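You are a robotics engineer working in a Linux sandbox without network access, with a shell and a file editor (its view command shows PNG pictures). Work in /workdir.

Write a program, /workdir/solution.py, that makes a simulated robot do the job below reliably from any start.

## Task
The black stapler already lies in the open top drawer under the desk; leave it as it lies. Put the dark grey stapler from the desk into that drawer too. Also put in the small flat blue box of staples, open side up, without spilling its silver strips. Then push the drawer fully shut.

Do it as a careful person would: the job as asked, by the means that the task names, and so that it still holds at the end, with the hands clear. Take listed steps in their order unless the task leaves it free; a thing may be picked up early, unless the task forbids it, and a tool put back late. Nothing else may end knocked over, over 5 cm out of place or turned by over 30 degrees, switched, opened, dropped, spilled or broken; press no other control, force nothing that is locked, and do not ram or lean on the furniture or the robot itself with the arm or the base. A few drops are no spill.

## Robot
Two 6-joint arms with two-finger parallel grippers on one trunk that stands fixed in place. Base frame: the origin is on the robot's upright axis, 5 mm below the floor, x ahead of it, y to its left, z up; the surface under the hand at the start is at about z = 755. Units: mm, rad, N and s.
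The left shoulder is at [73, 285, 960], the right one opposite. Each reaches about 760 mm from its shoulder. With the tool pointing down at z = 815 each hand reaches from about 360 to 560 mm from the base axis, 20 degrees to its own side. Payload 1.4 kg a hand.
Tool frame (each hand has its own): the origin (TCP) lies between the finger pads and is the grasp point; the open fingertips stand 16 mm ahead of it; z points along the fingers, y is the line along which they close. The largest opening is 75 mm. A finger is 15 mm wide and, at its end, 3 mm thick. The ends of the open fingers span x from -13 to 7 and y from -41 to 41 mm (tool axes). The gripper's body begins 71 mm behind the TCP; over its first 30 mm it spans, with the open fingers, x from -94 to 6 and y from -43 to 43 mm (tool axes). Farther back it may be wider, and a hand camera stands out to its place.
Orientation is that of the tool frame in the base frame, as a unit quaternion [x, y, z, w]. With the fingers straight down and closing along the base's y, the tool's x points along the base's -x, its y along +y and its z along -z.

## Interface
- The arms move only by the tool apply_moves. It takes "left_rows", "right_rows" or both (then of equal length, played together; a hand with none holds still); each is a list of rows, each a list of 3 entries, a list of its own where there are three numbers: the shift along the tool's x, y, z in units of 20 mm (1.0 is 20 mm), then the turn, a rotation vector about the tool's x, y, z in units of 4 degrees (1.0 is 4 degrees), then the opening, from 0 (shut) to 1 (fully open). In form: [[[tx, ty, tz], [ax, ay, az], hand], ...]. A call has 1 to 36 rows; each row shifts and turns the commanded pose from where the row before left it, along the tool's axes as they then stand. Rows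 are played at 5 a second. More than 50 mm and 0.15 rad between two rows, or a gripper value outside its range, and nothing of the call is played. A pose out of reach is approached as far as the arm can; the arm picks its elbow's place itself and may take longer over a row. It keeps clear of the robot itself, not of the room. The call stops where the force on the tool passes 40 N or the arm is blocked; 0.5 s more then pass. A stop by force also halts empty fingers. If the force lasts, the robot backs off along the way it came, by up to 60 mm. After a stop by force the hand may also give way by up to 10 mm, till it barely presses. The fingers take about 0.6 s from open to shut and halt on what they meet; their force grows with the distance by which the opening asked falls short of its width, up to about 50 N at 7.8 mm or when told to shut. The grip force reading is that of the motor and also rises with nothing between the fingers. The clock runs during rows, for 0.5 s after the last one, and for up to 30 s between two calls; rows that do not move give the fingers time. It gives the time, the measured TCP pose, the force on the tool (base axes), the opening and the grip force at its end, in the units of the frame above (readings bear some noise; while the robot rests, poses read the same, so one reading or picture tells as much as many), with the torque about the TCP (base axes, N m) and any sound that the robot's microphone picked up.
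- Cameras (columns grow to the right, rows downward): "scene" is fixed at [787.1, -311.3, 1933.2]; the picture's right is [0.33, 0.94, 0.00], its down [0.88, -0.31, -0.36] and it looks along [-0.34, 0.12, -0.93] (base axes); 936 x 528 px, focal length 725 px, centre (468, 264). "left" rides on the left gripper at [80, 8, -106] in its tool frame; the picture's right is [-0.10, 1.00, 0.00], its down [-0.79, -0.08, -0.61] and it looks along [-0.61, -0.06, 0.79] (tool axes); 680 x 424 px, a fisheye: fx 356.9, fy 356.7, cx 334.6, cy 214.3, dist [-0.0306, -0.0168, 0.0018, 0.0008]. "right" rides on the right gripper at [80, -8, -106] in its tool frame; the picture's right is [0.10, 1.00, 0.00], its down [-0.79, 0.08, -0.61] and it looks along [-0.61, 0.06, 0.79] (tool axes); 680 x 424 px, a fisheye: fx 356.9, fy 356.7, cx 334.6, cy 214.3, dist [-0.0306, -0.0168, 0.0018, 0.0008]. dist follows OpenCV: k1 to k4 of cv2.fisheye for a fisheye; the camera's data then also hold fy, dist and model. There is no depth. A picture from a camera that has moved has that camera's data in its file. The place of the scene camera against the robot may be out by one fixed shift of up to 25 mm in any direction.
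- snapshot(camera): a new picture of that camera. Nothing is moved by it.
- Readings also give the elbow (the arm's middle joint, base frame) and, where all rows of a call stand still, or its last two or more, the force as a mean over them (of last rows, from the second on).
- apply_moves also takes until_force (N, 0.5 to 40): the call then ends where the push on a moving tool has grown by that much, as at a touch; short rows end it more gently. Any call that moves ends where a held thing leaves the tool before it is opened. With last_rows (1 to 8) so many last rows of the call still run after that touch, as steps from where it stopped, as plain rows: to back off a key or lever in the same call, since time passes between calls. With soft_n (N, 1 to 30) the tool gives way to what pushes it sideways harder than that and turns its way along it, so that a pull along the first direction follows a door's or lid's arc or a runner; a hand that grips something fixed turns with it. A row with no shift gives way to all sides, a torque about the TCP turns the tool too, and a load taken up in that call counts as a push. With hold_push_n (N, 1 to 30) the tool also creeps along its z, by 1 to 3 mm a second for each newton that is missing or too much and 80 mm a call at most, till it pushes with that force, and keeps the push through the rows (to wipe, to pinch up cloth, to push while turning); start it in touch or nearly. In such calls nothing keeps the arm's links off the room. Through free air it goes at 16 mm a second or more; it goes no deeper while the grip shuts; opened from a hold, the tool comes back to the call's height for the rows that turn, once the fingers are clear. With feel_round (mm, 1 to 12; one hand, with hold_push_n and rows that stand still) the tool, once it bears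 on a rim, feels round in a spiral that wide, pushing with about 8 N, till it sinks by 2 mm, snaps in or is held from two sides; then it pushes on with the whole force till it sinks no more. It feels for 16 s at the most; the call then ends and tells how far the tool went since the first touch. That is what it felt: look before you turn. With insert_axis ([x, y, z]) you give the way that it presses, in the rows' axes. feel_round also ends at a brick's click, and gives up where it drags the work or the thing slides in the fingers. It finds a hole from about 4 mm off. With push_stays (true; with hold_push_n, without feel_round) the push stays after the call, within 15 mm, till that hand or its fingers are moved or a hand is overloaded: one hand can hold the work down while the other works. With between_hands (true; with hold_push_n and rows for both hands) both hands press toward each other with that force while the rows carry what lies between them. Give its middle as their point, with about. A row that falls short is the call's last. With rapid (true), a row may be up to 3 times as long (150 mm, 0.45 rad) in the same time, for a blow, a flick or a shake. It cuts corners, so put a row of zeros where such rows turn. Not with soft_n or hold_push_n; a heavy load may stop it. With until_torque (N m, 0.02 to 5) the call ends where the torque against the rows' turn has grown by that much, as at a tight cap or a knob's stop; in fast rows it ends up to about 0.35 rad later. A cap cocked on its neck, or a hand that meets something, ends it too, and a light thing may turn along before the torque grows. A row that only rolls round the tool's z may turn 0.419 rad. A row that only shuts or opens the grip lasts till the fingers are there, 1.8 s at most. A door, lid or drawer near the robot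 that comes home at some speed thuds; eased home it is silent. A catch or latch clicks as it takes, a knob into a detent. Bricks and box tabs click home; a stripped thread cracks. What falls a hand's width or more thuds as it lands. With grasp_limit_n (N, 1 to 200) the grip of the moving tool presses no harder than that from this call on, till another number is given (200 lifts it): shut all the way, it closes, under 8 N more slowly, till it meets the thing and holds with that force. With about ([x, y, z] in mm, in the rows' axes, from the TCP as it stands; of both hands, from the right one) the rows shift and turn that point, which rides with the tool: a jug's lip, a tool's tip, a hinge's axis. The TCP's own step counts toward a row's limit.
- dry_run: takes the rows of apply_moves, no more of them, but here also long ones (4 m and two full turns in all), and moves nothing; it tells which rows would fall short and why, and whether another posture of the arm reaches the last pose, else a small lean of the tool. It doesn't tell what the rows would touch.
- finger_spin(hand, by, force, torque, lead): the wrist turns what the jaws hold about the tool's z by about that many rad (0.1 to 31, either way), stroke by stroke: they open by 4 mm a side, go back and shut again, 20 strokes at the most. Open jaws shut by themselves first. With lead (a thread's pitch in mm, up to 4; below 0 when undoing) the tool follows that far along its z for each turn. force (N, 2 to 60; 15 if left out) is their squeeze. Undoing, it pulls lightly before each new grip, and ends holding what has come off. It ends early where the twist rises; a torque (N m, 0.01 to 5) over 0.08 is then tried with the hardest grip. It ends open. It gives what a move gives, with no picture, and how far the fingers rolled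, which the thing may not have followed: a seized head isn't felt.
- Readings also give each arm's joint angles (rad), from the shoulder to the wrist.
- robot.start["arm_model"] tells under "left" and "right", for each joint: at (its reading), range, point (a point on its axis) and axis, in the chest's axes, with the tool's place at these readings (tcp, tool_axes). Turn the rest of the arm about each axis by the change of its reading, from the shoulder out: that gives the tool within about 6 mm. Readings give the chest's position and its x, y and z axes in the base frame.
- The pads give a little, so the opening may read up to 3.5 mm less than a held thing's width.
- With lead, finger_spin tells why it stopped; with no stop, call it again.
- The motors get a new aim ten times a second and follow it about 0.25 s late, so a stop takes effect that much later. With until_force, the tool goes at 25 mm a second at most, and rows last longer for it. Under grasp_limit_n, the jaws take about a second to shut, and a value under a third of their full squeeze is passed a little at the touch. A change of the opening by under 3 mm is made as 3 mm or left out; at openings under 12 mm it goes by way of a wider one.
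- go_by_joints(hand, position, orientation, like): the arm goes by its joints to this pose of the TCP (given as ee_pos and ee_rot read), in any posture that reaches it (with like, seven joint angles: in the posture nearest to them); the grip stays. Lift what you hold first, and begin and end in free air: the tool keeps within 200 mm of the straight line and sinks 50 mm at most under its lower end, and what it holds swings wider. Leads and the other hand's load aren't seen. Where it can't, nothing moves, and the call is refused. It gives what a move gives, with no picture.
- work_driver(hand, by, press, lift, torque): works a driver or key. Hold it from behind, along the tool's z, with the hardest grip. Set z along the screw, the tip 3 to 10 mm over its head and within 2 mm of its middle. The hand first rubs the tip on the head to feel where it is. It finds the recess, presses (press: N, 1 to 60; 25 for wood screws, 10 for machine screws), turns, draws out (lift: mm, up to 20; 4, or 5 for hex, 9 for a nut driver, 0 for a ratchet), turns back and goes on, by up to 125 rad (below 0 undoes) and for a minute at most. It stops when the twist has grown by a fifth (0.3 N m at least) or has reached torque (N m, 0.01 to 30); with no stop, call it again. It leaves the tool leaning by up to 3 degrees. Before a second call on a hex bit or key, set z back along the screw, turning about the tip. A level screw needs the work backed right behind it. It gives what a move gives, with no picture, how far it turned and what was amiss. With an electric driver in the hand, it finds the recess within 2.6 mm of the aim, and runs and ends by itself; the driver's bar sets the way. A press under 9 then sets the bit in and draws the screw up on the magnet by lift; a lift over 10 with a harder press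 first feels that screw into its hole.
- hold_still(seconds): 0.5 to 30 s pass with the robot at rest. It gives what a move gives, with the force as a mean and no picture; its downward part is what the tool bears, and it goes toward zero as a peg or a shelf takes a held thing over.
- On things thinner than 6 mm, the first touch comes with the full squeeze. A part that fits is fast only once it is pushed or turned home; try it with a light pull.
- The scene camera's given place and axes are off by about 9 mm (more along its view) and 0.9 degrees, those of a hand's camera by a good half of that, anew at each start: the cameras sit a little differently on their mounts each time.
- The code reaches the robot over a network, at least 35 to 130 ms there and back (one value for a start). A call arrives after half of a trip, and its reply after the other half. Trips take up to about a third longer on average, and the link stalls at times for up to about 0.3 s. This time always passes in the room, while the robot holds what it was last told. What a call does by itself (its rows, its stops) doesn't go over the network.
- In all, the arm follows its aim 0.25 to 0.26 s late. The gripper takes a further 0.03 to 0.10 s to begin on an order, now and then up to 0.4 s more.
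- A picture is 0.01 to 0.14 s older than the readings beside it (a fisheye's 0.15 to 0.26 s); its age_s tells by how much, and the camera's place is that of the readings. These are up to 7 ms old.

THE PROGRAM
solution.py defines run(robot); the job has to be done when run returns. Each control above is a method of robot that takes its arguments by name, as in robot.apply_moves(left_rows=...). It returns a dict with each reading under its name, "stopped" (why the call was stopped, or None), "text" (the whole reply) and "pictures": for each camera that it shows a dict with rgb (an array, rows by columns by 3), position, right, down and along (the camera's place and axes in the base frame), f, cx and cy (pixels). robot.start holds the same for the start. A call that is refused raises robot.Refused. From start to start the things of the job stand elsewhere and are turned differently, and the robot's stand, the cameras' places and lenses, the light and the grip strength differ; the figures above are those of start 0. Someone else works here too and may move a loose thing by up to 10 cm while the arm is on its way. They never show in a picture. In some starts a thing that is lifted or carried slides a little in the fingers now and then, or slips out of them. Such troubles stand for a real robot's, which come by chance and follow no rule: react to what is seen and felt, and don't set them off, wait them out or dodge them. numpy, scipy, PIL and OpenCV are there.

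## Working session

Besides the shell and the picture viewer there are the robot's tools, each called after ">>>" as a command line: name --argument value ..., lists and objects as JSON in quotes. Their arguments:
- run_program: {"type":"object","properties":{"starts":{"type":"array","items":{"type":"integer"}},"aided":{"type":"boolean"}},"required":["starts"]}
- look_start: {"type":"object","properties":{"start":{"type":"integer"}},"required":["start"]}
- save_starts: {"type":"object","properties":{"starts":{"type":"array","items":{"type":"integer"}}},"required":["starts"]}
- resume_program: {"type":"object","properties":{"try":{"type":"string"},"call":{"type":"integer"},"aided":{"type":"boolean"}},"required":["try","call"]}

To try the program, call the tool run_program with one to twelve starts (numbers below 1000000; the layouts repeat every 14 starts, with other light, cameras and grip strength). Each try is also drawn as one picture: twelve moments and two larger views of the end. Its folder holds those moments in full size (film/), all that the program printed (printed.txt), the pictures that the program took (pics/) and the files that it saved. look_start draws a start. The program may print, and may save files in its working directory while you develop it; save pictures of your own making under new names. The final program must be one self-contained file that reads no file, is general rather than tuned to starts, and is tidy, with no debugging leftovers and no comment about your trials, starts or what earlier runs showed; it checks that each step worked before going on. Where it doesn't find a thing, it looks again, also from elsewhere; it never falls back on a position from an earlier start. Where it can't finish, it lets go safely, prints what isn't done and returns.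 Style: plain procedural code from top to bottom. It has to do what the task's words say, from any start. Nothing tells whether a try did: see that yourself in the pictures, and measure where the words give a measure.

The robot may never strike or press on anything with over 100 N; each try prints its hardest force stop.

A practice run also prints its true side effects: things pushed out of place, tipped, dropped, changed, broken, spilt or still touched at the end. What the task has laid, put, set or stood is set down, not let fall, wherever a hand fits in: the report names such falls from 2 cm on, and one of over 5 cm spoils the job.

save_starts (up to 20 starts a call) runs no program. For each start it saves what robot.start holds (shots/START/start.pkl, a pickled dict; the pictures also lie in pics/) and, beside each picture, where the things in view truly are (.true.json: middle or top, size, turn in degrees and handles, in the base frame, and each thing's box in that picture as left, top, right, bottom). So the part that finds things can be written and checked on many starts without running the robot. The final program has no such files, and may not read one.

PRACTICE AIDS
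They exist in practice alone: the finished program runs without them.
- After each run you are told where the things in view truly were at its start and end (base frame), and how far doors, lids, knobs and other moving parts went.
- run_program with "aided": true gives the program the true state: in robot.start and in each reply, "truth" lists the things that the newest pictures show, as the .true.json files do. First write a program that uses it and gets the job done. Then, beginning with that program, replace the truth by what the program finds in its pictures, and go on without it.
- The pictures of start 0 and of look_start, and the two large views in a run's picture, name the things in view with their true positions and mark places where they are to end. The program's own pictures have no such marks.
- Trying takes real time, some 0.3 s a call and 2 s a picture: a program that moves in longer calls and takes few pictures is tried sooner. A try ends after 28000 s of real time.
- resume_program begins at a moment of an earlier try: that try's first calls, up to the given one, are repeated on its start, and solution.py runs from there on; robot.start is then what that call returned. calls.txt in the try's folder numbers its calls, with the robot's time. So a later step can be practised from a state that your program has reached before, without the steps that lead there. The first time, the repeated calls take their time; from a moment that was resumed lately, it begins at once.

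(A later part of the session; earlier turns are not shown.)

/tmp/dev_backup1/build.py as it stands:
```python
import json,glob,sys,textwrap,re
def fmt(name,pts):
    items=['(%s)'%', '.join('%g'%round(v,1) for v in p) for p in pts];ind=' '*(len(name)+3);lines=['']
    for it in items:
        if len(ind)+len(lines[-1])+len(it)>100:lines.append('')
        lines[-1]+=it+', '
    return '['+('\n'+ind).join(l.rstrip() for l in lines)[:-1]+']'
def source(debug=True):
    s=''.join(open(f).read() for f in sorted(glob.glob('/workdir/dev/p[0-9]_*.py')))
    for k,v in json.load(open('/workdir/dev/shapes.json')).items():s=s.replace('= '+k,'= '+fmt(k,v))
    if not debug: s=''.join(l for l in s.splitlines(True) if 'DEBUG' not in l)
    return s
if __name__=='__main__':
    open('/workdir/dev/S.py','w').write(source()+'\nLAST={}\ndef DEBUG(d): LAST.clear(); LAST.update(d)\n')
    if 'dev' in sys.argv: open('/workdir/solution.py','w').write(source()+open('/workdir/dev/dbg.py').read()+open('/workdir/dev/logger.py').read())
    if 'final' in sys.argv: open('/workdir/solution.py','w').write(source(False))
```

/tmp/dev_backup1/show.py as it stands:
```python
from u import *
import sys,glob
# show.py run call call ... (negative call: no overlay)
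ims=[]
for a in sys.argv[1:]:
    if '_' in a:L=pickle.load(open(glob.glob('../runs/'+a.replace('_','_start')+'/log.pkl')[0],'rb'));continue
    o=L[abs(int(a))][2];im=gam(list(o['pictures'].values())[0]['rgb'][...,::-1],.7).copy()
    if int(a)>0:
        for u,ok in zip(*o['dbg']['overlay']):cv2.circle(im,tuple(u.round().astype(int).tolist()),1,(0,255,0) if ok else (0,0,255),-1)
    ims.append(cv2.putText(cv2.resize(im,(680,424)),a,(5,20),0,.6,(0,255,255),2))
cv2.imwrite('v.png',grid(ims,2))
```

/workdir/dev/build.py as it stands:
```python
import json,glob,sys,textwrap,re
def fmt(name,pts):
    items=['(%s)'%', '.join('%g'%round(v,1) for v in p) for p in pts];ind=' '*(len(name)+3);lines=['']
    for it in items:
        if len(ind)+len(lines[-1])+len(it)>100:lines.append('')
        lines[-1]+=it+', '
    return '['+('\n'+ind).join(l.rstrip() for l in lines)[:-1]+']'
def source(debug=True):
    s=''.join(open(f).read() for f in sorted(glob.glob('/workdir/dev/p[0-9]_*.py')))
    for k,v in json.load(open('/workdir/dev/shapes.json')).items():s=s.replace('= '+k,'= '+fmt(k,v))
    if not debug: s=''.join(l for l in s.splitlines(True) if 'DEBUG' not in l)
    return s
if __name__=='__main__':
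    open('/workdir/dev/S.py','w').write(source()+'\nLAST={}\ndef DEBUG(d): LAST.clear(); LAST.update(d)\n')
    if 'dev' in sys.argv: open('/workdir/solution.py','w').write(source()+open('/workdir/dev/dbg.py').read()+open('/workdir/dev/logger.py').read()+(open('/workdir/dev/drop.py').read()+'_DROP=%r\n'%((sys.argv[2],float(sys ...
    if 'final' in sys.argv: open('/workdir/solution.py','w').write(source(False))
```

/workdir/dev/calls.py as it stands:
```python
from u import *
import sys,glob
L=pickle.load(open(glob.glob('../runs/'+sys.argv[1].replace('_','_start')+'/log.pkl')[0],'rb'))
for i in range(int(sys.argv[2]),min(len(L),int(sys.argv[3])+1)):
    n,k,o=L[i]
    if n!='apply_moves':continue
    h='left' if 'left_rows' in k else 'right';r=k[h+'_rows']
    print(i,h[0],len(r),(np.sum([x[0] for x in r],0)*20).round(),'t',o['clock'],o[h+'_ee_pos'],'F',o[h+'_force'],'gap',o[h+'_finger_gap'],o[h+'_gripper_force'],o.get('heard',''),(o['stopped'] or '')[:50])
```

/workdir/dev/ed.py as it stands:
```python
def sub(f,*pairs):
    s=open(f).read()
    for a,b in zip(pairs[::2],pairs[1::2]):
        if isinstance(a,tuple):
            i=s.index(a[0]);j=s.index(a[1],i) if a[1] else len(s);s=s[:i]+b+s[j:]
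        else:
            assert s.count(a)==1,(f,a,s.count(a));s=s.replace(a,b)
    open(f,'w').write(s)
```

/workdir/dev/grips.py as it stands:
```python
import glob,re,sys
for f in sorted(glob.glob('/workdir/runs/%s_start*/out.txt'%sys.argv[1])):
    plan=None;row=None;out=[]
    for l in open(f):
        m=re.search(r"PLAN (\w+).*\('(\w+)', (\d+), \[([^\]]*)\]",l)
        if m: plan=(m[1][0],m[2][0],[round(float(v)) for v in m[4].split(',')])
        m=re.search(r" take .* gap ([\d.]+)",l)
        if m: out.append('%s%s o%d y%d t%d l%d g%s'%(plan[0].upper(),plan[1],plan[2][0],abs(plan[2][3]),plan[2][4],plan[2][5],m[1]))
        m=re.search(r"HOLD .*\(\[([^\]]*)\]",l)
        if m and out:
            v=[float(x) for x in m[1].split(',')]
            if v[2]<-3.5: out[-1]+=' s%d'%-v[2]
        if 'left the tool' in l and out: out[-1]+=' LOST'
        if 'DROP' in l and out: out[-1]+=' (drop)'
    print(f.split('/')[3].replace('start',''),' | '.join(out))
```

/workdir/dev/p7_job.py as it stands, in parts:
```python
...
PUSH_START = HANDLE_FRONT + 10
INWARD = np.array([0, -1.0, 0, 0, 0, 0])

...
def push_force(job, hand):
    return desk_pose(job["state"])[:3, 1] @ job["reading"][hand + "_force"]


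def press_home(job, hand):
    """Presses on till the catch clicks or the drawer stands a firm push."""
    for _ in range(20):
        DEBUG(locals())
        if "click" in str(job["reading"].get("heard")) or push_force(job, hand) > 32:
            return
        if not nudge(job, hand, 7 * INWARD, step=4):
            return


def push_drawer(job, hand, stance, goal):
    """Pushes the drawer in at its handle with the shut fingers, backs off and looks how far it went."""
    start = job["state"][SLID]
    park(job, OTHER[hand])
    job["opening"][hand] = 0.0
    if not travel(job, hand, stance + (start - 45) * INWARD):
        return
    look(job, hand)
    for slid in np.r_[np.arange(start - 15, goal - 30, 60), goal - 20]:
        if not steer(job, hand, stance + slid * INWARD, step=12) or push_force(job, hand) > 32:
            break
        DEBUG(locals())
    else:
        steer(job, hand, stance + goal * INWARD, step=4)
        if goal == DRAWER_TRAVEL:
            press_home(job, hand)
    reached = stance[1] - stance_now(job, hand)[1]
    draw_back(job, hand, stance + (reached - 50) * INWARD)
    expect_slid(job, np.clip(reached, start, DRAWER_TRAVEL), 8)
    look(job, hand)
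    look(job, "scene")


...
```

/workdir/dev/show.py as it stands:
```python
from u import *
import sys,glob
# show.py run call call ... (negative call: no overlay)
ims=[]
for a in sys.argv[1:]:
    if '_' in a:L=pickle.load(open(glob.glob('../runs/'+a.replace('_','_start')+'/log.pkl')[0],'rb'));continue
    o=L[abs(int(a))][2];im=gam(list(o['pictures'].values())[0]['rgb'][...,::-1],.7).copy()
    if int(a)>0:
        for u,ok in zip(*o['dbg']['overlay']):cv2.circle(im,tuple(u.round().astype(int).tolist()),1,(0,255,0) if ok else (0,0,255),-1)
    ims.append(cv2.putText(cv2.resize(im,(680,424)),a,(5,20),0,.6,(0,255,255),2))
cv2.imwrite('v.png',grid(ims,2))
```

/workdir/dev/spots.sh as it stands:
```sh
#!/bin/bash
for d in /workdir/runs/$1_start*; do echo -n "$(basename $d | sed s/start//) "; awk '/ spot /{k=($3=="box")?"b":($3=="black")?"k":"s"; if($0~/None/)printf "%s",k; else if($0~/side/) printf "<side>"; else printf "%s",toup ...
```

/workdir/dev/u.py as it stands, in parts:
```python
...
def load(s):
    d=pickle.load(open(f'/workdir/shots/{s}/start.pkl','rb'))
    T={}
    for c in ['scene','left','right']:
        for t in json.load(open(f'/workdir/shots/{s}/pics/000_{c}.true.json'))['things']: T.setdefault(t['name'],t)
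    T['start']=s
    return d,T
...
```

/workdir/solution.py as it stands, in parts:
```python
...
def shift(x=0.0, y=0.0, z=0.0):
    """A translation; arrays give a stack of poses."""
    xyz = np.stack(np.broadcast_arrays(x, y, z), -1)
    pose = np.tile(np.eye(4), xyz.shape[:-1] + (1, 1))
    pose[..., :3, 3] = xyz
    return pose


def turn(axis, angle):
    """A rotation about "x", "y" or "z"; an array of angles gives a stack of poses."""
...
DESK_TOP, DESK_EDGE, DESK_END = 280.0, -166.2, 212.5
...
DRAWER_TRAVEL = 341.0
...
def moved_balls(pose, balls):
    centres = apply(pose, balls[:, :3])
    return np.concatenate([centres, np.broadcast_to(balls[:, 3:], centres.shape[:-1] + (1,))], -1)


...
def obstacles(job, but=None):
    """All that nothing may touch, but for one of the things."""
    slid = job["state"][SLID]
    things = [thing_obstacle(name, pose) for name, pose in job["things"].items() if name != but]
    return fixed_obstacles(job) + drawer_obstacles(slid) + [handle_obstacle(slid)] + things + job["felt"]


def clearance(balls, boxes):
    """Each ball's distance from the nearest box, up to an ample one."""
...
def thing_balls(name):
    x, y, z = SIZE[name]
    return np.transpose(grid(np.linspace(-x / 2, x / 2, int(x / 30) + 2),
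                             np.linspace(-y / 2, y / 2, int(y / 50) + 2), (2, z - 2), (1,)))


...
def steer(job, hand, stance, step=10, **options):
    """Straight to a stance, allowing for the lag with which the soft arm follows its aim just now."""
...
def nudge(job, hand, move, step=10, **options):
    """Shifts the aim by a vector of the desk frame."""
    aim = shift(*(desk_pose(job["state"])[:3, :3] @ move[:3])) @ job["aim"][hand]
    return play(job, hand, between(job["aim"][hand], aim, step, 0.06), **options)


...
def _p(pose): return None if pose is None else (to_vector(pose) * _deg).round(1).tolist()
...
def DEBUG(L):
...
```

```bash
cd /workdir/dev; export OMP_NUM_THREADS=1; cp ../solution.py good_016.py; python3 grips.py 016 | cut -c1-220; ./spots.sh 016 | cut -c1-200; python3 - <<'EOF'
import pickle
L=pickle.load(open('/workdir/runs/016_start138/log.pkl','rb'))
for i,(n,k,o) in enumerate(L):
    if o.get('stopped'):print(i,o['stopped'])
EOF
```

```text
016_132 Sl o-24 y0 t30 l0 g39.2 | Br o0 y0 t18 l0 g64.6
016_133 Sr o24 y180 t-6 l0 g40.6 | Br o0 y180 t0 l0 g64.7
016_134 Sr o0 y180 t0 l0 g39.8 | Br o0 y0 t12 l0 g64.7
016_135 Sr o0 y180 t0 l0 g39.8 s4 | Br o0 y0 t12 l0 g64.8 s5 s5 s7
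016_136 Sr o24 y180 t0 l0 g40.5 | Br o0 y0 t12 l0 g64.8
016_137 Sr o24 y180 t0 l0 g40.7 | Br o0 y0 t12 l0 g64.6
016_138 Sr o0 y0 t0 l0 g40.0 | Sl o-24 y180 t-12 l0 g39.2 | Br o0 y0 t24 l0 g65.1 | Bl o0 y0 t24 l0 g64.8
016_139 Sr o0 y180 t0 l0 g40.0 | Br o0 y0 t6 l0 g64.9
016_140 Sr o0 y180 t0 l0 g39.8 | Br o0 y0 t12 l0 g64.7
016_141 Sr o0 y180 t-6 l0 g40.0 s20 s20 s21 | Sr o24 y180 t18 l0 g40.3 | Br o0 y0 t6 l0 g64.8 s3 s7
016_142 Sr o0 y180 t0 l0 g39.8 | Br o0 y0 t12 l0 g64.5
016_144 Sr o0 y0 t0 l0 g40.0 | Sl o0 y180 t30 l0 g39.5 s5 s5 s6 | Br o-15 y0 t6 l0 g64.7
016_132 BKS  SBSS^S BBB^bbbbB silver 0.49
016_133 BKsssS SbSS^S BBB^B silver 0.46
016_134 BKS SBSS^S BBB^B silver 0.46
016_135 bbbBKsS SbSS^S BBB^B silver 0.46
016_136 BKS SbSS^S BBB^B silver 0.52
016_137 bbbBKS SBSS^S BBB^B silver 0.42
016_138 BKS  SBSS^S  SbSS^S  BBB^B BBB^B silver 0.46
016_139 bBKsssS SbSS^S BBB^B silver 0.45
016_140 bbbBKS SBSS^S BBB^B silver 0.45
016_141 bbbBKS  SBSS^S SBSS^S BBB^B silver 0.46
016_142 BKS SBSS^S BBB^B silver 0.45
016_144 BKsS  SBSS^S SBSS^S BBB^B silver 0.47
140 stopped in row 4 (left hand): the force on the tool passed its limit at 40 N (the readings are from after the stop); the commanded pose is now the measured one
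```

```bash
cd /workdir/dev; export OMP_NUM_THREADS=1; python3 calls.py 016_138 133 142 | cut -c1-160; grep -A8 "PUSH" ../runs/016_start138/out.txt | grep PUSH; grep -n "box" ../runs/016_start132/out.txt | tail -16 | cut -c1-170;  python3 - <<'EOF'
import pickle,glob,numpy as np
for f in sorted(glob.glob('/workdir/runs/01[56]_*/log.pkl')):
    L=pickle.load(open(f,'rb'))
    F=[(round(float(np.linalg.norm(o[h+'_force']))),i) for i,(n,k,o) in enumerate(L) if 'left_force' in o for h in ('left','right')]
    print(f.split('/')[-2][-3:],sorted(F)[-3:],[(i,o['heard']) for i,(n,k,o) in enumerate(L) if o.get('heard')],len(L))
EOF
```

```text
133 l 3 [-20.  -7.  29.] t 230.3 [300.2, 397.2, 535.4] F [-0.4, 1.5, 1.4] gap 0.0 0.2  
134 l 5 [-33.  -1.  47.] t 232.1 [337.5, 354.2, 531.1] F [0.5, 1.1, 5.9] gap 0.0 0.1  
135 l 5 [-38.  -3.  47.] t 233.6 [372.5, 309.7, 530.4] F [-0.7, 4.5, 2.3] gap 0.0 0.0  
136 l 6 [-40.   0.  49.] t 235.4 [409.7, 264.8, 530.3] F [-1.6, 3.5, 0.7] gap 0.0 0.0  
137 l 6 [-40.  -1.  50.] t 237.3 [449.6, 215.7, 529.9] F [-3.2, 3.5, 1.7] gap 0.0 0.0  
138 l 6 [-38.   1.  47.] t 239.1 [484.6, 171.3, 530.6] F [-3.2, 4.6, 2.8] gap 0.0 1.1  
139 l 4 [-28.   3.  33.] t 240.5 [509.4, 138.9, 531.3] F [-5.2, 5.2, 6.0] gap 0.0 0.7  
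140 l 6 [-15.   4.  17.] t 241.8 [517.6, 121.8, 535.8] F [0.5, 0.2, 0.2] gap 0.0 0.1 click stopped in row 4 (left hand): the force on the too
141 l 5 [ 33.   7. -36.] t 243.4 [485.3, 163.3, 525.2] F [2.7, -0.7, -6.4] gap 0.0 0.0  
130 PUSH left [5.0, 238.0, 64.0, -90.0, 50.0, 0.0] 341.0 risk 1
72:58 HOLD box ([-0.2, -0.2, -1.1, -0.2, -1.8, -0.2], '1.00')
74:60 HOLD box ([0.7, 1.2, -0.9, -0.1, -2.4, -0.3], '0.98')
78:67  search box right [([5.0, 0.0, 15.0], '0.33 0.00'), ([6.0, 0.0, 20.0], '0.33 0.00')]
79:67 HOLD box None
82:71 look right q 0.64 slid 0.9 [('box', [-3.7, -3.4, 0.0, 0.0, 0.0, 2.3], '1.00 0.52')]
83:71  search box right [([-83.0, -61.0, 0.0], '1.00 0.52')]
84:71  search box right [([-83.0, -61.0, 0.0], '1.00 0.52'), ([109.0, -32.0, -0.0], '0.52 1.00')]
85:71  spot box None silver 0.46
87:72  search box scene [([86.0, -121.0, 280.0], '0.41 0.98'), ([223.0, -211.0, 280.0], '0.32 0.93')]
88:72  spot box None silver 0.46
90:73  search box right [([-84.0, -61.0, 0.0], '1.00 0.50'), ([110.0, -32.0, 0.0], '0.67 1.01')]
91:73  spot box None silver 0.46
93:74  search box left [([94.0, 172.0, -0.0], '0.92 0.25'), ([-83.0, -60.0, -0.0], '0.63 0.57')]
94:74  spot box None silver 0.46
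97:76  search box scene [([-81.0, -63.0, -0.0], '1.00 1.00'), ([-80.0, -63.0, -0.0], '1.00 1.00')]
98:76  spot box ('box', [-80.7, -63.4, -0.0, -0.0, 0.0, 1.6]) silver 0.49
120 [(12, 74), (12, 77), (13, 59)] [(86, 'click')] 91
121 [(12, 154), (14, 33), (18, 149)] [(158, 'click')] 163
122 [(11, 18), (11, 79), (12, 83)] [(87, 'click')] 92
123 [(13, 64), (13, 81), (14, 82)] [(82, 'click')] 87
124 [(14, 74), (14, 142), (15, 103)] [(142, 'click')] 147
125 [(13, 71), (14, 84), (17, 22)] [(84, 'click')] 89
126 [(10, 83), (11, 59), (17, 77)] [(87, 'click')] 92
127 [(13, 92), (14, 47), (14, 60)] [(117, 'click')] 122
128 [(13, 33), (13, 61), (15, 79)] [(79, 'click')] 84
129 [(13, 33), (15, 17), (16, 64)] [(89, 'click')] 94
130 [(11, 44), (11, 55), (13, 137)] [(138, 'click')] 143
131 [(13, 34), (14, 82), (16, 83)] [(83, 'click')] 88
132 [(14, 16), (14, 33), (15, 86)] [(86, 'click')] 91
133 [(13, 82), (14, 65), (16, 81)] [(82, 'click')] 87
134 [(13, 79), (13, 85), (15, 80)] [(89, 'click')] 94
135 [(12, 88), (13, 36), (13, 60)] [(90, 'click')] 95
136 [(11, 62), (11, 78), (12, 32)] [(86, 'click')] 91
137 [(12, 60), (15, 80), (15, 81)] [(81, 'click')] 86
138 [(13, 62), (14, 70), (14, 99)] [(140, 'click')] 145
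139 [(12, 84), (13, 65), (15, 22)] [(84, 'click')] 89
140 [(13, 86), (14, 65), (15, 81)] [(90, 'click')] 95
141 [(13, 63), (13, 122), (17, 117)] [(126, 'click')] 131
142 [(13, 65), (14, 81), (16, 82)] [(82, 'click')] 87
144 [(12, 59), (14, 42), (23, 110)] [(110, 'click')] 115
```

```bash
cd /workdir/dev; export OMP_NUM_THREADS=1; python3 calls.py 015_124 140 144 | cut -c1-160; grep " push\|PUSH" ../runs/015_start124/out.txt | tail -3; grep " push" ../runs/016_start138/out.txt | tail -3; tail -8 ../runs/016_start138/out.txt | cut -c1-150; for d in ../runs/01[56]_*; do echo -n "$(basename $d | cut -c10-) "; grep " push" $d/out.txt | tail -1; done; ls ../runs/016_start138/film
```

```text
140 l 6 [-38.   2.  48.] t 260.3 [487.1, 168.2, 527.8] F [-1.7, 3.2, 3.3] gap 0.0 0.4  
141 l 4 [-25.   2.  30.] t 261.8 [510.4, 140.2, 527.6] F [-5.0, 4.1, 3.6] gap 0.0 1.0  
142 l 6 [-15.   2.  17.] t 263.6 [522.4, 123.0, 530.8] F [-9.1, 5.8, 9.0] gap 0.0 0.1 click 
143 l 6 [ 44.   2. -46.] t 265.4 [487.2, 160.9, 520.6] F [2.0, 0.1, -4.4] gap 0.0 0.0  
140  push [3.2, -43.8, 62.5, -90.1, 49.6, -0.1] F 3.5
141  push [3.4, -80.5, 62.8, -90.3, 49.5, -0.6] F 6.3
142  push [1.7, -101.8, 66.1, -90.6, 49.9, -1.2] F 10.3
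138  push [3.2, -39.4, 62.0, -90.4, 49.5, -0.4] F 5.6
139  push [2.0, -80.3, 62.8, -90.4, 49.3, -0.8] F 7.3
140  push [-3.1, -99.7, 67.7, -91.3, 50.6, -0.7] F -0.2
  [call 140 stopped] stopped in row 4 (left hand): the force on the tool passed its limit at 40 N (the readings are from after the stop); the commande
  [call 140] heard click
140   steer [3.3, 8.1, -3.7, 1.3, -0.5, 0.7] was [-15.6, 3.8, 16.4]
140  push [-3.1, -99.7, 67.7, -91.3, 50.6, -0.7] F -0.2
142 look left q 0.74 slid 339.4 []
143 look scene q 1.00 slid 342.0 []
144 travel left [23.7, 290.9, 493.9, -10.8, 5.7, 0.0] err [0.8, -1.0, 4.0, 0.7, -0.1, 0.8] gap 0.0 F [-4.4, -3.8, -3.3]
Done: both things are in the drawer and it is shut.
120 86  push [-33.7, -105.1, 64.1, -50.4, 50.4, 0.4] F 5.9
121 158  push [-37.6, -99.1, 63.4, -49.5, 49.3, -0.1] F 6.2
122 87  push [-35.2, -103.8, 63.3, -50.0, 50.6, -0.0] F 5.5
123 82  push [-48.4, -106.0, 72.9, -59.9, 56.1, 0.2] F 9.8
124 142  push [1.7, -101.8, 66.1, -90.6, 49.9, -1.2] F 10.3
125 84  push [-46.2, -103.1, 70.0, -79.2, 50.3, 1.1] F 8.9
126 87  push [-35.7, -102.4, 62.4, -50.1, 50.0, -0.3] F 5.1
127 117  push [-16.5, -105.2, 62.4, -40.3, 50.2, -0.3] F 4.9
128 79  push [-47.7, -103.5, 69.5, -69.3, 50.8, 0.8] F 9.5
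129 89  push [-15.6, -105.3, 63.2, -50.2, 50.3, -0.5] F 4.7
130 138  push [-12.2, -103.0, 67.3, -70.0, 50.2, -0.1] F 4.8
131 83  push [-11.1, -104.0, 68.2, -69.9, 50.1, -0.1] F 9.9
132 86  push [-22.5, -103.4, 75.5, -68.9, 51.4, 1.1] F 9.5
133 82  push [-47.8, -101.6, 68.8, -59.2, 55.6, 0.7] F 9.1
134 89  push [-16.3, -105.2, 63.2, -49.9, 50.3, -0.2] F 3.7
135 90  push [-14.9, -105.6, 64.1, -50.4, 50.7, 0.0] F 4.3
136 86  push [-35.3, -103.5, 63.2, -49.9, 50.3, -0.3] F 3.3
137 81  push [-49.7, -105.3, 69.3, -59.9, 55.9, -0.1] F 10.8
138 140  push [-3.1, -99.7, 67.7, -91.3, 50.6, -0.7] F -0.2
139 84  push [-46.3, -104.9, 68.2, -79.6, 50.8, 1.1] F 8.1
140 90  push [-15.0, -102.9, 64.5, -49.9, 50.0, 0.2] F 3.9
141 126  push [-15.2, -102.2, 63.4, -39.9, 45.1, -0.0] F 2.9
142 82  push [-52.4, -103.1, 68.3, -70.0, 50.0, -0.1] F 10.9
144 110  push [-18.2, -101.7, 67.8, -70.5, 49.8, -1.6] F 14.1
00_0s.png
01_6s.png
02_29s.png
03_45s.png
04_66s.png
05_86s.png
06_109s.png
07_140s.png
08_168s.png
09_192s.png
10_230s.png
11_250s.png
```

```bash
cd /workdir/dev; export OMP_NUM_THREADS=1; python3 - <<'EOF'
from ed import sub
sub('p7_job.py',('def press_home(','def push_drawer('),'''def press_home(job, hand):
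    """Eases the drawer on till a step after its catch has clicked, or till it stands a firm push."""
    for _ in range(32):
        DEBUG(locals())
        clicked = "click" in str(job["reading"].get("heard"))
        if push_force(job, hand) > FIRM_PUSH or not nudge(job, hand, 5 * INWARD, step=3) or clicked:
            return


''','''    for slid in np.r_[np.arange(start - 15, goal - 30, 60), goal - 20]:
        if not steer(job, hand, stance + slid * INWARD, step=12) or push_force(job, hand) > 32:
            break
        DEBUG(locals())
    else:
        steer(job, hand, stance + goal * INWARD, step=4)
        if goal == DRAWER_TRAVEL:
''','''    for slid in np.r_[np.arange(start - 15, goal - 35, 60), min(goal, DRAWER_TRAVEL - 24)]:
        if not steer(job, hand, stance + slid * INWARD, step=12) or push_force(job, hand) > FIRM_PUSH:
            break
        DEBUG(locals())
    else:
        if goal == DRAWER_TRAVEL:
''','''INWARD = np''','''FIRM_PUSH = 32.0
INWARD = np''')
EOF
grep -n "def push_drawer" p7_job.py; cat > moved.py <<'EOF'

_plan_move = plan_move; _done = set()
def plan_move(job, name):
    if name not in _done:
        _done.add(name); rng = np.random.default_rng(int(abs(job["state"][0]) * 1000) + len(name)); true = job["things"][name]
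        for _ in range(200):
            a, r = rng.uniform(0, 6.28), rng.uniform(40, 100)
            p = shift(r * np.cos(a), r * np.sin(a)) @ true @ turn("z", rng.uniform(-.5, .5)); b = moved_balls(p, thing_balls(name))
            if b[:, 1].max() < DESK_EDGE and clearance(b, obstacles(job, name)).min() > 10: break
        job["things"][name] = p; print("FAKE", name, _p(true), _p(p))
    return _plan_move(job, name)
EOF
python3 build.py dev; cat moved.py >> ../solution.py; python3 -c "import ast;ast.parse(open('/workdir/solution.py').read())"
```

```text
221:def push_drawer(job, hand, stance, goal):
```

>>> run_program --starts '[145,146,147,148,152,157]' --aided true

```text
start 145: the program ran to its end; ended at 199 s after 99 calls; force stops 0; side effects: none; picture: runs/017_start145/film.png
truly, at the start (base frame, mm): grey stapler middle [219.0, -373.0, 775.0], turned 172.0 degrees; top desk drawer top [463.0, 4.0, 479.0], turned -179.0 degrees; staple box middle [379.0, -263.0, 766.0], turned -179.0 degrees; top drawer middle [464.0, 18.0, 506.0], slid to 341.0 (shut 0.0, open 350.0); grey stapler release button middle [229.0, -304.0, 774.0], slid to -0.0 (shut 0.0, open 3.0); grey stapler lever middle [218.0, -380.0, 803.0], turned to -0.0 degrees (shut 0.0, open 10.0); staple strip middle [353.0, -265.0, 766.0], turned -176.0 degrees; staple strip middle [379.0, -264.0, 766.0], turned -179.0 degrees; staple strip middle [405.0, -263.0, 766.0], turned 178.0 degrees; drawer key middle [307.0, 184.0, 588.0], turned to 0.0 degrees (shut 0.0, open 90.0)
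truly, at the end (base frame, mm): top drawer middle [469.0, -323.0, 506.0], slid to -0.0 (shut 0.0, open 350.0); desk lamp middle [78.0, -793.0, 987.0], turned -89.0 degrees; white box lid middle [508.0, -801.0, 943.0], turned -179.0 degrees; white storage box middle [508.0, -801.0, 859.0], turned -179.0 degrees
truly, parts that move: top drawer slides from 0 (shut) to 350 (open) mm: 341 at the start, 0 to 341 on the way, -0 at the end; grey stapler release button slides from 0 (shut) to 3 (open) mm: -0 at the start, -0 to -0 on the way, -0 at the end; grey stapler lever turns from 0 (shut) to 10 (open) degrees: -0 at the start, -0 to -0 on the way, -0 at the end; drawer key turns from 0 (shut) to 90 (open) degrees: 0 at the start, 0 to 0 on the way, 0 at the end; desk lamp switch slides from 0 (shut) to 2 (open) mm: -0 at the start, -0 to -0 on the way, -0 at the end; black stapler lever turns from 0 (shut) to 12 (open) degrees: -0 at the start, -0 to -0 on the way, -0 at the end; black stapler magazine turns from 0 (shut) to 8 (open) degrees: 0 at the start, 0 to 0 on the way, 0 at the end; black stapler tray slides from 0 (shut) to 82 (open) mm: 0.2 at the start, 0.2 to 0.2 on the way, 0.2 at the end
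Done: both things are in the drawer and it is shut. | cpu 66 s

start 146: the program ran to its end; ended at 246 s after 127 calls; force stops 0; side effects: none; picture: runs/017_start146/film.png
truly, at the start (base frame, mm): grey stapler middle [299.0, -267.0, 769.0], turned -171.0 degrees; top desk drawer top [534.0, 45.0, 473.0], turned -176.0 degrees; staple box middle [467.0, -227.0, 760.0], turned -176.0 degrees; top drawer middle [534.0, 59.0, 499.0], slid to 341.0 (shut 0.0, open 350.0); grey stapler release button middle [288.0, -198.0, 768.0], slid to -0.0 (shut 0.0, open 3.0); grey stapler lever middle [300.0, -275.0, 796.0], turned to -0.0 degrees (shut 0.0, open 10.0); staple strip middle [441.0, -231.0, 760.0], turned -173.0 degrees; staple strip middle [467.0, -228.0, 760.0], turned -176.0 degrees; staple strip middle [493.0, -225.0, 760.0], turned -179.0 degrees; drawer key middle [367.0, 215.0, 582.0], turned to 0.0 degrees (shut 0.0, open 90.0)
truly, at the end (base frame, mm): top drawer middle [561.0, -281.0, 499.0], slid to -0.0 (shut 0.0, open 350.0); desk lamp middle [199.0, -775.0, 980.0], turned -86.0 degrees; desk lamp switch middle [275.0, -816.0, 774.0], slid to -0.0 (shut 0.0, open 2.0); invoice top sheet middle [-79.0, -556.0, 753.0], its own corners [[-20.0, -442.0, 753.0], [-166.0, -461.0, 753.0], [-139.0, -669.0, 753.0], [8.0, -650.0, 753.0]], 100% lying open; desk lamp plug middle [407.0, -874.0, 923.0], turned -176.0 degrees; desk lamp cord middle [401.0, -838.0, 796.0]
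truly, parts that move: top drawer slides from 0 (shut) to 350 (open) mm: 341 at the start, -0 to 341 on the way, -0 at the end; grey stapler release button slides from 0 (shut) to 3 (open) mm: -0 at the start, -0 to -0 on the way, -0 at the end; grey stapler lever turns from 0 (shut) to 10 (open) degrees: -0 at the start, -0 to -0 on the way, -0 at the end; drawer key turns from 0 (shut) to 90 (open) degrees: 0 at the start, 0 to 0 on the way, 0 at the end; grey stapler tray slides from 0 (shut) to 82 (open) mm: 0.2 at the start, 0.2 to 0.2 on the way, 0.2 at the end; black stapler lever turns from 0 (shut) to 12 (open) degrees: -0 at the start, -0 to -0 on the way, -0 at the end; black stapler tray slides from 0 (shut) to 82 (open) mm: 0.2 at the start, 0.2 to 0.2 on the way, 0.2 at the end; black stapler release button slides from 0 (shut) to 3 (open) mm: -0 at the start, -0 to -0 on the way, -0 at the end
Done: both things are in the drawer and it is shut. | cpu 61 s

start 147: the program ran to its end; ended at 157 s after 91 calls; force stops 0; side effects: none; picture: runs/017_start147/film.png
truly, at the start (base frame, mm): grey stapler middle [242.0, -441.0, 773.0], turned 54.0 degrees; top desk drawer top [454.0, -93.0, 478.0], turned 174.0 degrees; staple box middle [339.0, -348.0, 764.0], turned 174.0 degrees; top drawer middle [457.0, -80.0, 504.0], slid to 341.0 (shut 0.0, open 350.0); grey stapler lever middle [236.0, -436.0, 801.0], turned to -0.0 degrees (shut 0.0, open 10.0); grey stapler magazine middle [245.0, -443.0, 789.0], turned to 0.0 degrees (shut 0.0, open 6.0); staple strip middle [313.0, -348.0, 764.0], turned 177.0 degrees; staple strip middle [339.0, -350.0, 764.0], turned 174.0 degrees; grey stapler tray middle [233.0, -434.0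, 784.0], slid to 0.2 (shut 0.0, open 82.0); staple strip middle [364.0, -351.0, 764.0], turned 171.0 degrees; drawer key middle [321.0, 104.0, 587.0], turned to 0.0 degrees (shut 0.0, open 90.0)
truly, at the end (base frame, mm): top drawer middle [421.0, -419.0, 504.0], slid to -0.0 (shut 0.0, open 350.0); drawer key middle [285.0, -235.0, 587.0], turned to 0.0 degrees (shut 0.0, open 90.0)
truly, parts that move: top drawer slides from 0 (shut) to 350 (open) mm: 341 at the start, -0 to 341.8 on the way, -0 at the end; grey stapler lever turns from 0 (shut) to 10 (open) degrees: -0 at the start, -0 to -0 on the way, -0 at the end; grey stapler magazine turns from 0 (shut) to 6 (open) degrees: 0 at the start, 0 to 0 on the way, 0 at the end; grey stapler tray slides from 0 (shut) to 82 (open) mm: 0.2 at the start, 0 to 0.2 on the way, 0 at the end; drawer key turns from 0 (shut) to 90 (open) degrees: 0 at the start, 0 to 0 on the way, 0 at the end; desk lamp switch slides from 0 (shut) to 2 (open) mm: -0 at the start, -0 to -0 on the way, -0 at the end; black stapler lever turns from 0 (shut) to 12 (open) degrees: -0 at the start, -0 to -0 on the way, -0 at the end; middle drawer slides from 0 (shut) to 350 (open) mm: 0 at the start, 0 to 0 on the way, 0 at the end
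Done: both things are in the drawer and it is shut. | cpu 37 s

start 148: the program ran to its end; ended at 175 s after 100 calls; force stops 0; side effects: none; picture: runs/017_start148/film.png
truly, at the start (base frame, mm): grey stapler middle [286.0, -449.0, 765.0], turned 47.0 degrees; top desk drawer top [520.0, -52.0, 469.0], turned -179.0 degrees; staple box middle [434.0, -319.0, 756.0], turned -179.0 degrees; top drawer middle [521.0, -38.0, 496.0], slid to 341.0 (shut 0.0, open 350.0); grey stapler lever middle [280.0, -444.0, 793.0], turned to -0.0 degrees (shut 0.0, open 10.0); grey stapler magazine middle [288.0, -451.0, 781.0], turned to 0.0 degrees (shut 0.0, open 6.0); grey stapler tray middle [277.0, -441.0, 776.0], slid to 0.2 (shut 0.0, open 82.0); staple strip middle [408.0, -321.0, 756.0], turned -176.0 degrees; staple strip middle [434.0, -320.0, 756.0], turned -179.0 degrees; staple strip middle [460.0, -318.0, 756.0], turned 178.0 degrees; drawer key middle [365.0, 129.0, 578.0], turned to 0.0 degrees (shut 0.0, open 90.0)
truly, at the end (base frame, mm): top drawer middle [524.0, -379.0, 496.0], slid to -0.0 (shut 0.0, open 350.0); desk lamp middle [130.0, -847.0, 977.0], turned -89.0 degrees
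truly, parts that move: top drawer slides from 0 (shut) to 350 (open) mm: 341 at the start, -0 to 341.1 on the way, -0 at the end; grey stapler lever turns from 0 (shut) to 10 (open) degrees: -0 at the start, -0 to -0 on the way, -0 at the end; grey stapler magazine turns from 0 (shut) to 6 (open) degrees: 0 at the start, 0 to 0 on the way, 0 at the end; grey stapler tray slides from 0 (shut) to 82 (open) mm: 0.2 at the start, 0.2 to 0.2 on the way, 0.2 at the end; drawer key turns from 0 (shut) to 90 (open) degrees: 0 at the start, 0 to 0 on the way, 0 at the end; black stapler lever turns from 0 (shut) to 12 (open) degrees: -0 at the start, -0 to -0 on the way, -0 at the end; middle drawer slides from 0 (shut) to 350 (open) mm: 0 at the start, 0 to 0 on the way, 0 at the end; lock bar slides from 0 (shut) to 6 (open) mm: -0 at the start, -0 to -0 on the way, -0 at the end
Done: both things are in the drawer and it is shut. | cpu 39 s

start 152: the program ran to its end; ended at 266 s after 154 calls; force stops 0; side effects: none; picture: runs/017_start152/film.png
truly, at the start (base frame, mm): grey stapler middle [456.0, -211.0, 765.0], turned -141.0 degrees; top desk drawer top [457.0, 200.0, 469.0], turned -141.0 degrees; staple box middle [558.0, -61.0, 756.0], turned -141.0 degrees; top drawer middle [450.0, 212.0, 495.0], slid to 341.0 (shut 0.0, open 350.0); grey stapler release button middle [412.0, -157.0, 764.0], slid to -0.0 (shut 0.0, open 3.0); grey stapler lever middle [461.0, -217.0, 792.0], turned to -0.0 degrees (shut 0.0, open 10.0); staple strip middle [540.0, -79.0, 756.0], turned -138.0 degrees; staple strip middle [559.0, -62.0, 756.0], turned -141.0 degrees; staple strip middle [578.0, -45.0, 756.0], turned -144.0 degrees; drawer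 key middle [223.0, 244.0, 578.0], turned to 0.0 degrees (shut 0.0, open 90.0)
truly, at the end (base frame, mm): top drawer middle [666.0, -52.0, 495.0], slid to -0.0 (shut 0.0, open 350.0); invoice top sheet middle [299.0, -643.0, 749.0], its own corners [[283.0, -516.0, 749.0], [174.0, -616.0, 749.0], [315.0, -771.0, 749.0], [425.0, -671.0, 749.0]], 100% lying open; invoice bottom sheet middle [294.0, -643.0, 749.0], its own corners [[275.0, -517.0, 749.0], [168.0, -619.0, 749.0], [314.0, -770.0, 749.0], [420.0, -668.0, 749.0]], 100% lying open; order form top sheet middle [149.0, -760.0, 749.0], its own corners [[149.0, -632.0, 749.0], [28.0, -717.0, 749.0], [150.0, -888.0, 749.0], [270.0, -803.0, 749.0]], 100% lying open; order form bottom sheet middle [144.0, -760.0, 749.0], its own corners [[140.0, -632.0, 749.0], [22.0, -721.0, 749.0], [148.0, -889.0, 749.0], [266.0, -800.0, 749.0]], 100% lying open
truly, parts that move: top drawer slides from 0 (shut) to 350 (open) mm: 341 at the start, -0 to 341 on the way, -0 at the end; grey stapler release button slides from 0 (shut) to 3 (open) mm: -0 at the start, -0 to -0 on the way, -0 at the end; grey stapler lever turns from 0 (shut) to 10 (open) degrees: -0 at the start, -0 to -0 on the way, -0 at the end; drawer key turns from 0 (shut) to 90 (open) degrees: 0 at the start, 0 to 0 on the way, 0 at the end; lock bar slides from 0 (shut) to 6 (open) mm: -0 at the start, -0 to -0 on the way, -0 at the end; black stapler lever turns from 0 (shut) to 12 (open) degrees: -0 at the start, -0 to -0 on the way, -0 at the end; black stapler tray slides from 0 (shut) to 82 (open) mm: 0.2 at the start, 0.2 to 0.2 on the way, 0.2 at the end; black stapler release button slides from 0 (shut) to 3 (open) mm: -0 at the start, -0 to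 -0 on the way, -0 at the end
Done: both things are in the drawer and it is shut. | cpu 62 s

start 157: the program ran to its end; ended at 209 s after 113 calls; force stops 0; side effects: none; picture: runs/017_start157/film.png
truly, at the start (base frame, mm): grey stapler middle [286.0, -376.0, 770.0], turned -11.0 degrees; top desk drawer top [534.0, -81.0, 474.0], turned 179.0 degrees; staple box middle [440.0, -345.0, 761.0], turned 179.0 degrees; top drawer middle [535.0, -67.0, 500.0], slid to 341.0 (shut 0.0, open 350.0); grey stapler lever middle [288.0, -369.0, 797.0], turned to -0.0 degrees (shut 0.0, open 10.0); grey stapler tray middle [289.0, -365.0, 780.0], slid to 0.2 (shut 0.0, open 82.0); staple strip middle [414.0, -346.0, 761.0], turned -178.0 degrees; staple strip middle [440.0, -346.0, 761.0], turned 179.0 degrees; staple strip middle [466.0, -345.0, 761.0], turned 176.0 degrees; drawer key middle [385.0, 105.0, 583.0], turned to 0.0 degrees (shut 0.0, open 90.0)
truly, at the end (base frame, mm): top drawer middle [528.0, -408.0, 500.0], slid to -0.0 (shut 0.0, open 350.0); drawer key middle [377.0, -236.0, 583.0], turned to 0.0 degrees (shut 0.0, open 90.0)
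truly, parts that move: top drawer slides from 0 (shut) to 350 (open) mm: 341 at the start, -0 to 341 on the way, -0 at the end; grey stapler lever turns from 0 (shut) to 10 (open) degrees: -0 at the start, -0 to -0 on the way, -0 at the end; grey stapler tray slides from 0 (shut) to 82 (open) mm: 0.2 at the start, 0.1 to 0.2 on the way, 0.1 at the end; drawer key turns from 0 (shut) to 90 (open) degrees: 0 at the start, 0 to 0 on the way, 0 at the end; black stapler lever turns from 0 (shut) to 12 (open) degrees: -0 at the start, -0 to -0 on the way, -0 at the end; black stapler tray slides from 0 (shut) to 82 (open) mm: 0.2 at the start, 0.2 to 0.2 on the way, 0.2 at the end; black stapler magazine turns from 0 (shut) to 8 (open) degrees: 0 at the start, 0 to 0 on the way, 0 at the end; middle drawer slides from 0 (shut) to 350 (open) mm: 0 at the start, 0 to 0 on the way, 0 at the end
Done: both things are in the drawer and it is shut. | cpu 58 s
```

```bash
cd /workdir/dev; export OMP_NUM_THREADS=1; python3 grips.py 017 | cut -c1-220; ./spots.sh 017 | cut -c1-200; for d in ../runs/017_*; do echo "$(basename $d | cut -c10-) $(grep ' push' $d/out.txt | tail -1)"; grep "lacks\|settle" $d/out.txt | cut -c1-150; for n in "grey stapler" "staple box"; do grep "TRUE $n" $d/out.txt | tail -1; done; grep "TRUE black" $d/out.txt | tr -d '\n'; echo; done; python3 calls.py 017_152 144 152 | cut -c1-120
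```

```text
017_145 Sr o-24 y0 t18 l-15 g39.1 s5 s5 s5 | Br o0 y0 t0 l0 g64.5
017_146 Sr o0 y180 t-6 l0 g40.0 | Sl o0 y180 t-12 l0 g39.9 | Br o-15 y0 t12 l0 g64.6
017_147 Sr o24 y180 t-6 l0 g40.4 | Br o0 y0 t0 l0 g64.8
017_148 Sr o24 y180 t0 l0 g40.5 | Br o0 y0 t12 l0 g64.9
017_152 Sr o0 y0 t0 l0 g40.0 | Sl o-24 y180 t-12 l0 g39.3 | Br o0 y0 t24 l0 g64.6 s5 | Bl o0 y0 t24 l0 g64.7 s4 s3
017_157 Sr o24 y180 t0 l0 g40.7 | Br o0 y0 t12 l0 g64.6
017_145 bBKsssssS Sb  SbSS^S B BBB^B silver 0.43
017_146 BKS  SB  SBSS^S SbSS^S B BBB^B silver 0.36
017_147 BKS SB SBSS^S B BBB^B silver 0.45
017_148 BKS SB SBSS^S B BBB^B silver 0.45
017_152 BKS  SB  SBSS^S  SbSS^S  B  BBB^B BBB^B silver 0.50
017_157 bbbBKS SB SBSS^S bbbbbB BBB^B silver 0.44
145 94  push [-2.8, -95.7, 72.1, -79.7, 52.0, 2.2] F 1.4
     TRUE grey stapler [-59.0, -271.0, 17.0, 1.0, 0.0]
     TRUE staple box [-68.0, -411.0, 8.0, -179.0, 0.0]
     TRUE black stapler [72.0, -24.0, 17.0, -91.0, 0.0]     TRUE black stapler [73.0, -366.0, 17.0, -91.0, 0.0]
146 122  push [-36.3, -101.6, 68.7, -71.3, 51.0, 0.1] F 6.7
     TRUE grey stapler [-9.0, -256.0, 16.0, 44.0, 0.0]
     TRUE staple box [-81.0, -405.0, 7.0, -178.0, 0.0]
     TRUE black stapler [73.0, -11.0, 15.0, -91.0, 0.0]     TRUE black stapler [72.0, -357.0, 16.0, -92.0, 0.0]
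147 86  push [-57.0, -102.5, 67.1, -60.4, 56.0, 0.2] F 5.8
     TRUE grey stapler [-60.0, -405.0, 16.0, -180.0, 0.0]
     TRUE staple box [-74.0, -303.0, 7.0, -178.0, 0.0]
     TRUE black stapler [67.0, -23.0, 15.0, -91.0, 0.0]     TRUE black stapler [69.0, -363.0, 16.0, -91.0, 0.0]
148 95  push [-38.0, -102.9, 61.6, -50.0, 49.5, -0.3] F 2.8
     TRUE grey stapler [-64.0, -338.0, 15.0, -180.0, 0.0]
     TRUE staple box [-85.0, -232.0, 6.0, -178.0, 0.0]
     TRUE black stapler [68.0, -15.0, 15.0, -90.0, 0.0]     TRUE black stapler [71.0, -293.0, 15.0, -90.0, 0.0]
152 149  push [1.5, -99.1, 66.9, -90.9, 50.9, 0.1] F 4.0
     TRUE grey stapler [37.0, -247.0, 16.0, 16.0, 0.0]
     TRUE staple box [-40.0, -396.0, 7.0, 105.0, 0.0]
     TRUE black stapler [76.0, -18.0, 16.0, -92.0, 0.0]     TRUE black stapler [77.0, -359.0, 16.0, -91.0, 0.0]
157 108  push [-18.2, -103.0, 61.2, -50.0, 48.2, 0.3] F 4.9
     TRUE grey stapler [-53.0, -337.0, 17.0, 180.0, 0.0]
     TRUE staple box [-68.0, -303.0, 7.0, -106.0, 0.0]
     TRUE black stapler [68.0, -21.0, 15.0, -91.0, 0.0]     TRUE black stapler [73.0, -292.0, 17.0, -90.0, 0.0]
144 l 5 [-37.  -1.  47.] t 250.5 [449.1, 215.4, 536.0] F [-1.6, 3.8, 2.1] gap 0.0 0.8  
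145 l 6 [-39.   1.  48.] t 252.2 [487.8, 168.7, 535.8] F [-3.4, 4.0, 3.1] gap 0.0 0.5  
146 l 3 [-23.   1.  27.] t 253.4 [508.3, 144.1, 535.9] F [-3.7, 5.1, 5.0] gap 0.0 0.0  
147 l 2 [-3.  0.  4.] t 254.4 [511.9, 139.6, 536.1] F [-3.2, 5.1, 4.5] gap 0.0 0.3  
148 l 2 [-3.  0.  4.] t 255.4 [515.9, 133.4, 536.3] F [-2.8, 2.4, 2.6] gap 0.0 0.4  
149 l 2 [-3.  0.  4.] t 256.4 [522.0, 124.0, 540.6] F [-3.9, 2.0, 5.8] gap 0.0 0.1 click 
150 l 2 [-3.  0.  4.] t 257.4 [522.0, 123.5, 540.1] F [-6.3, 4.4, 7.4] gap 0.0 0.0  
151 l 5 [ 40.   3. -44.] t 258.9 [485.1, 163.7, 529.4] F [3.0, -1.5, -6.5] gap 0.0 0.1  
```

```bash
cd /workdir/dev; export OMP_NUM_THREADS=1; a=$(grep "spot box" ../runs/017_start146/out.txt | tail -1 | cut -d' ' -f1); b=$(grep "spot box" ../runs/017_start157/out.txt | tail -1 | cut -d' ' -f1); python3 show.py 017_146 $a 017_157 $b 016_132 71 60
```

```text
(no output)
```

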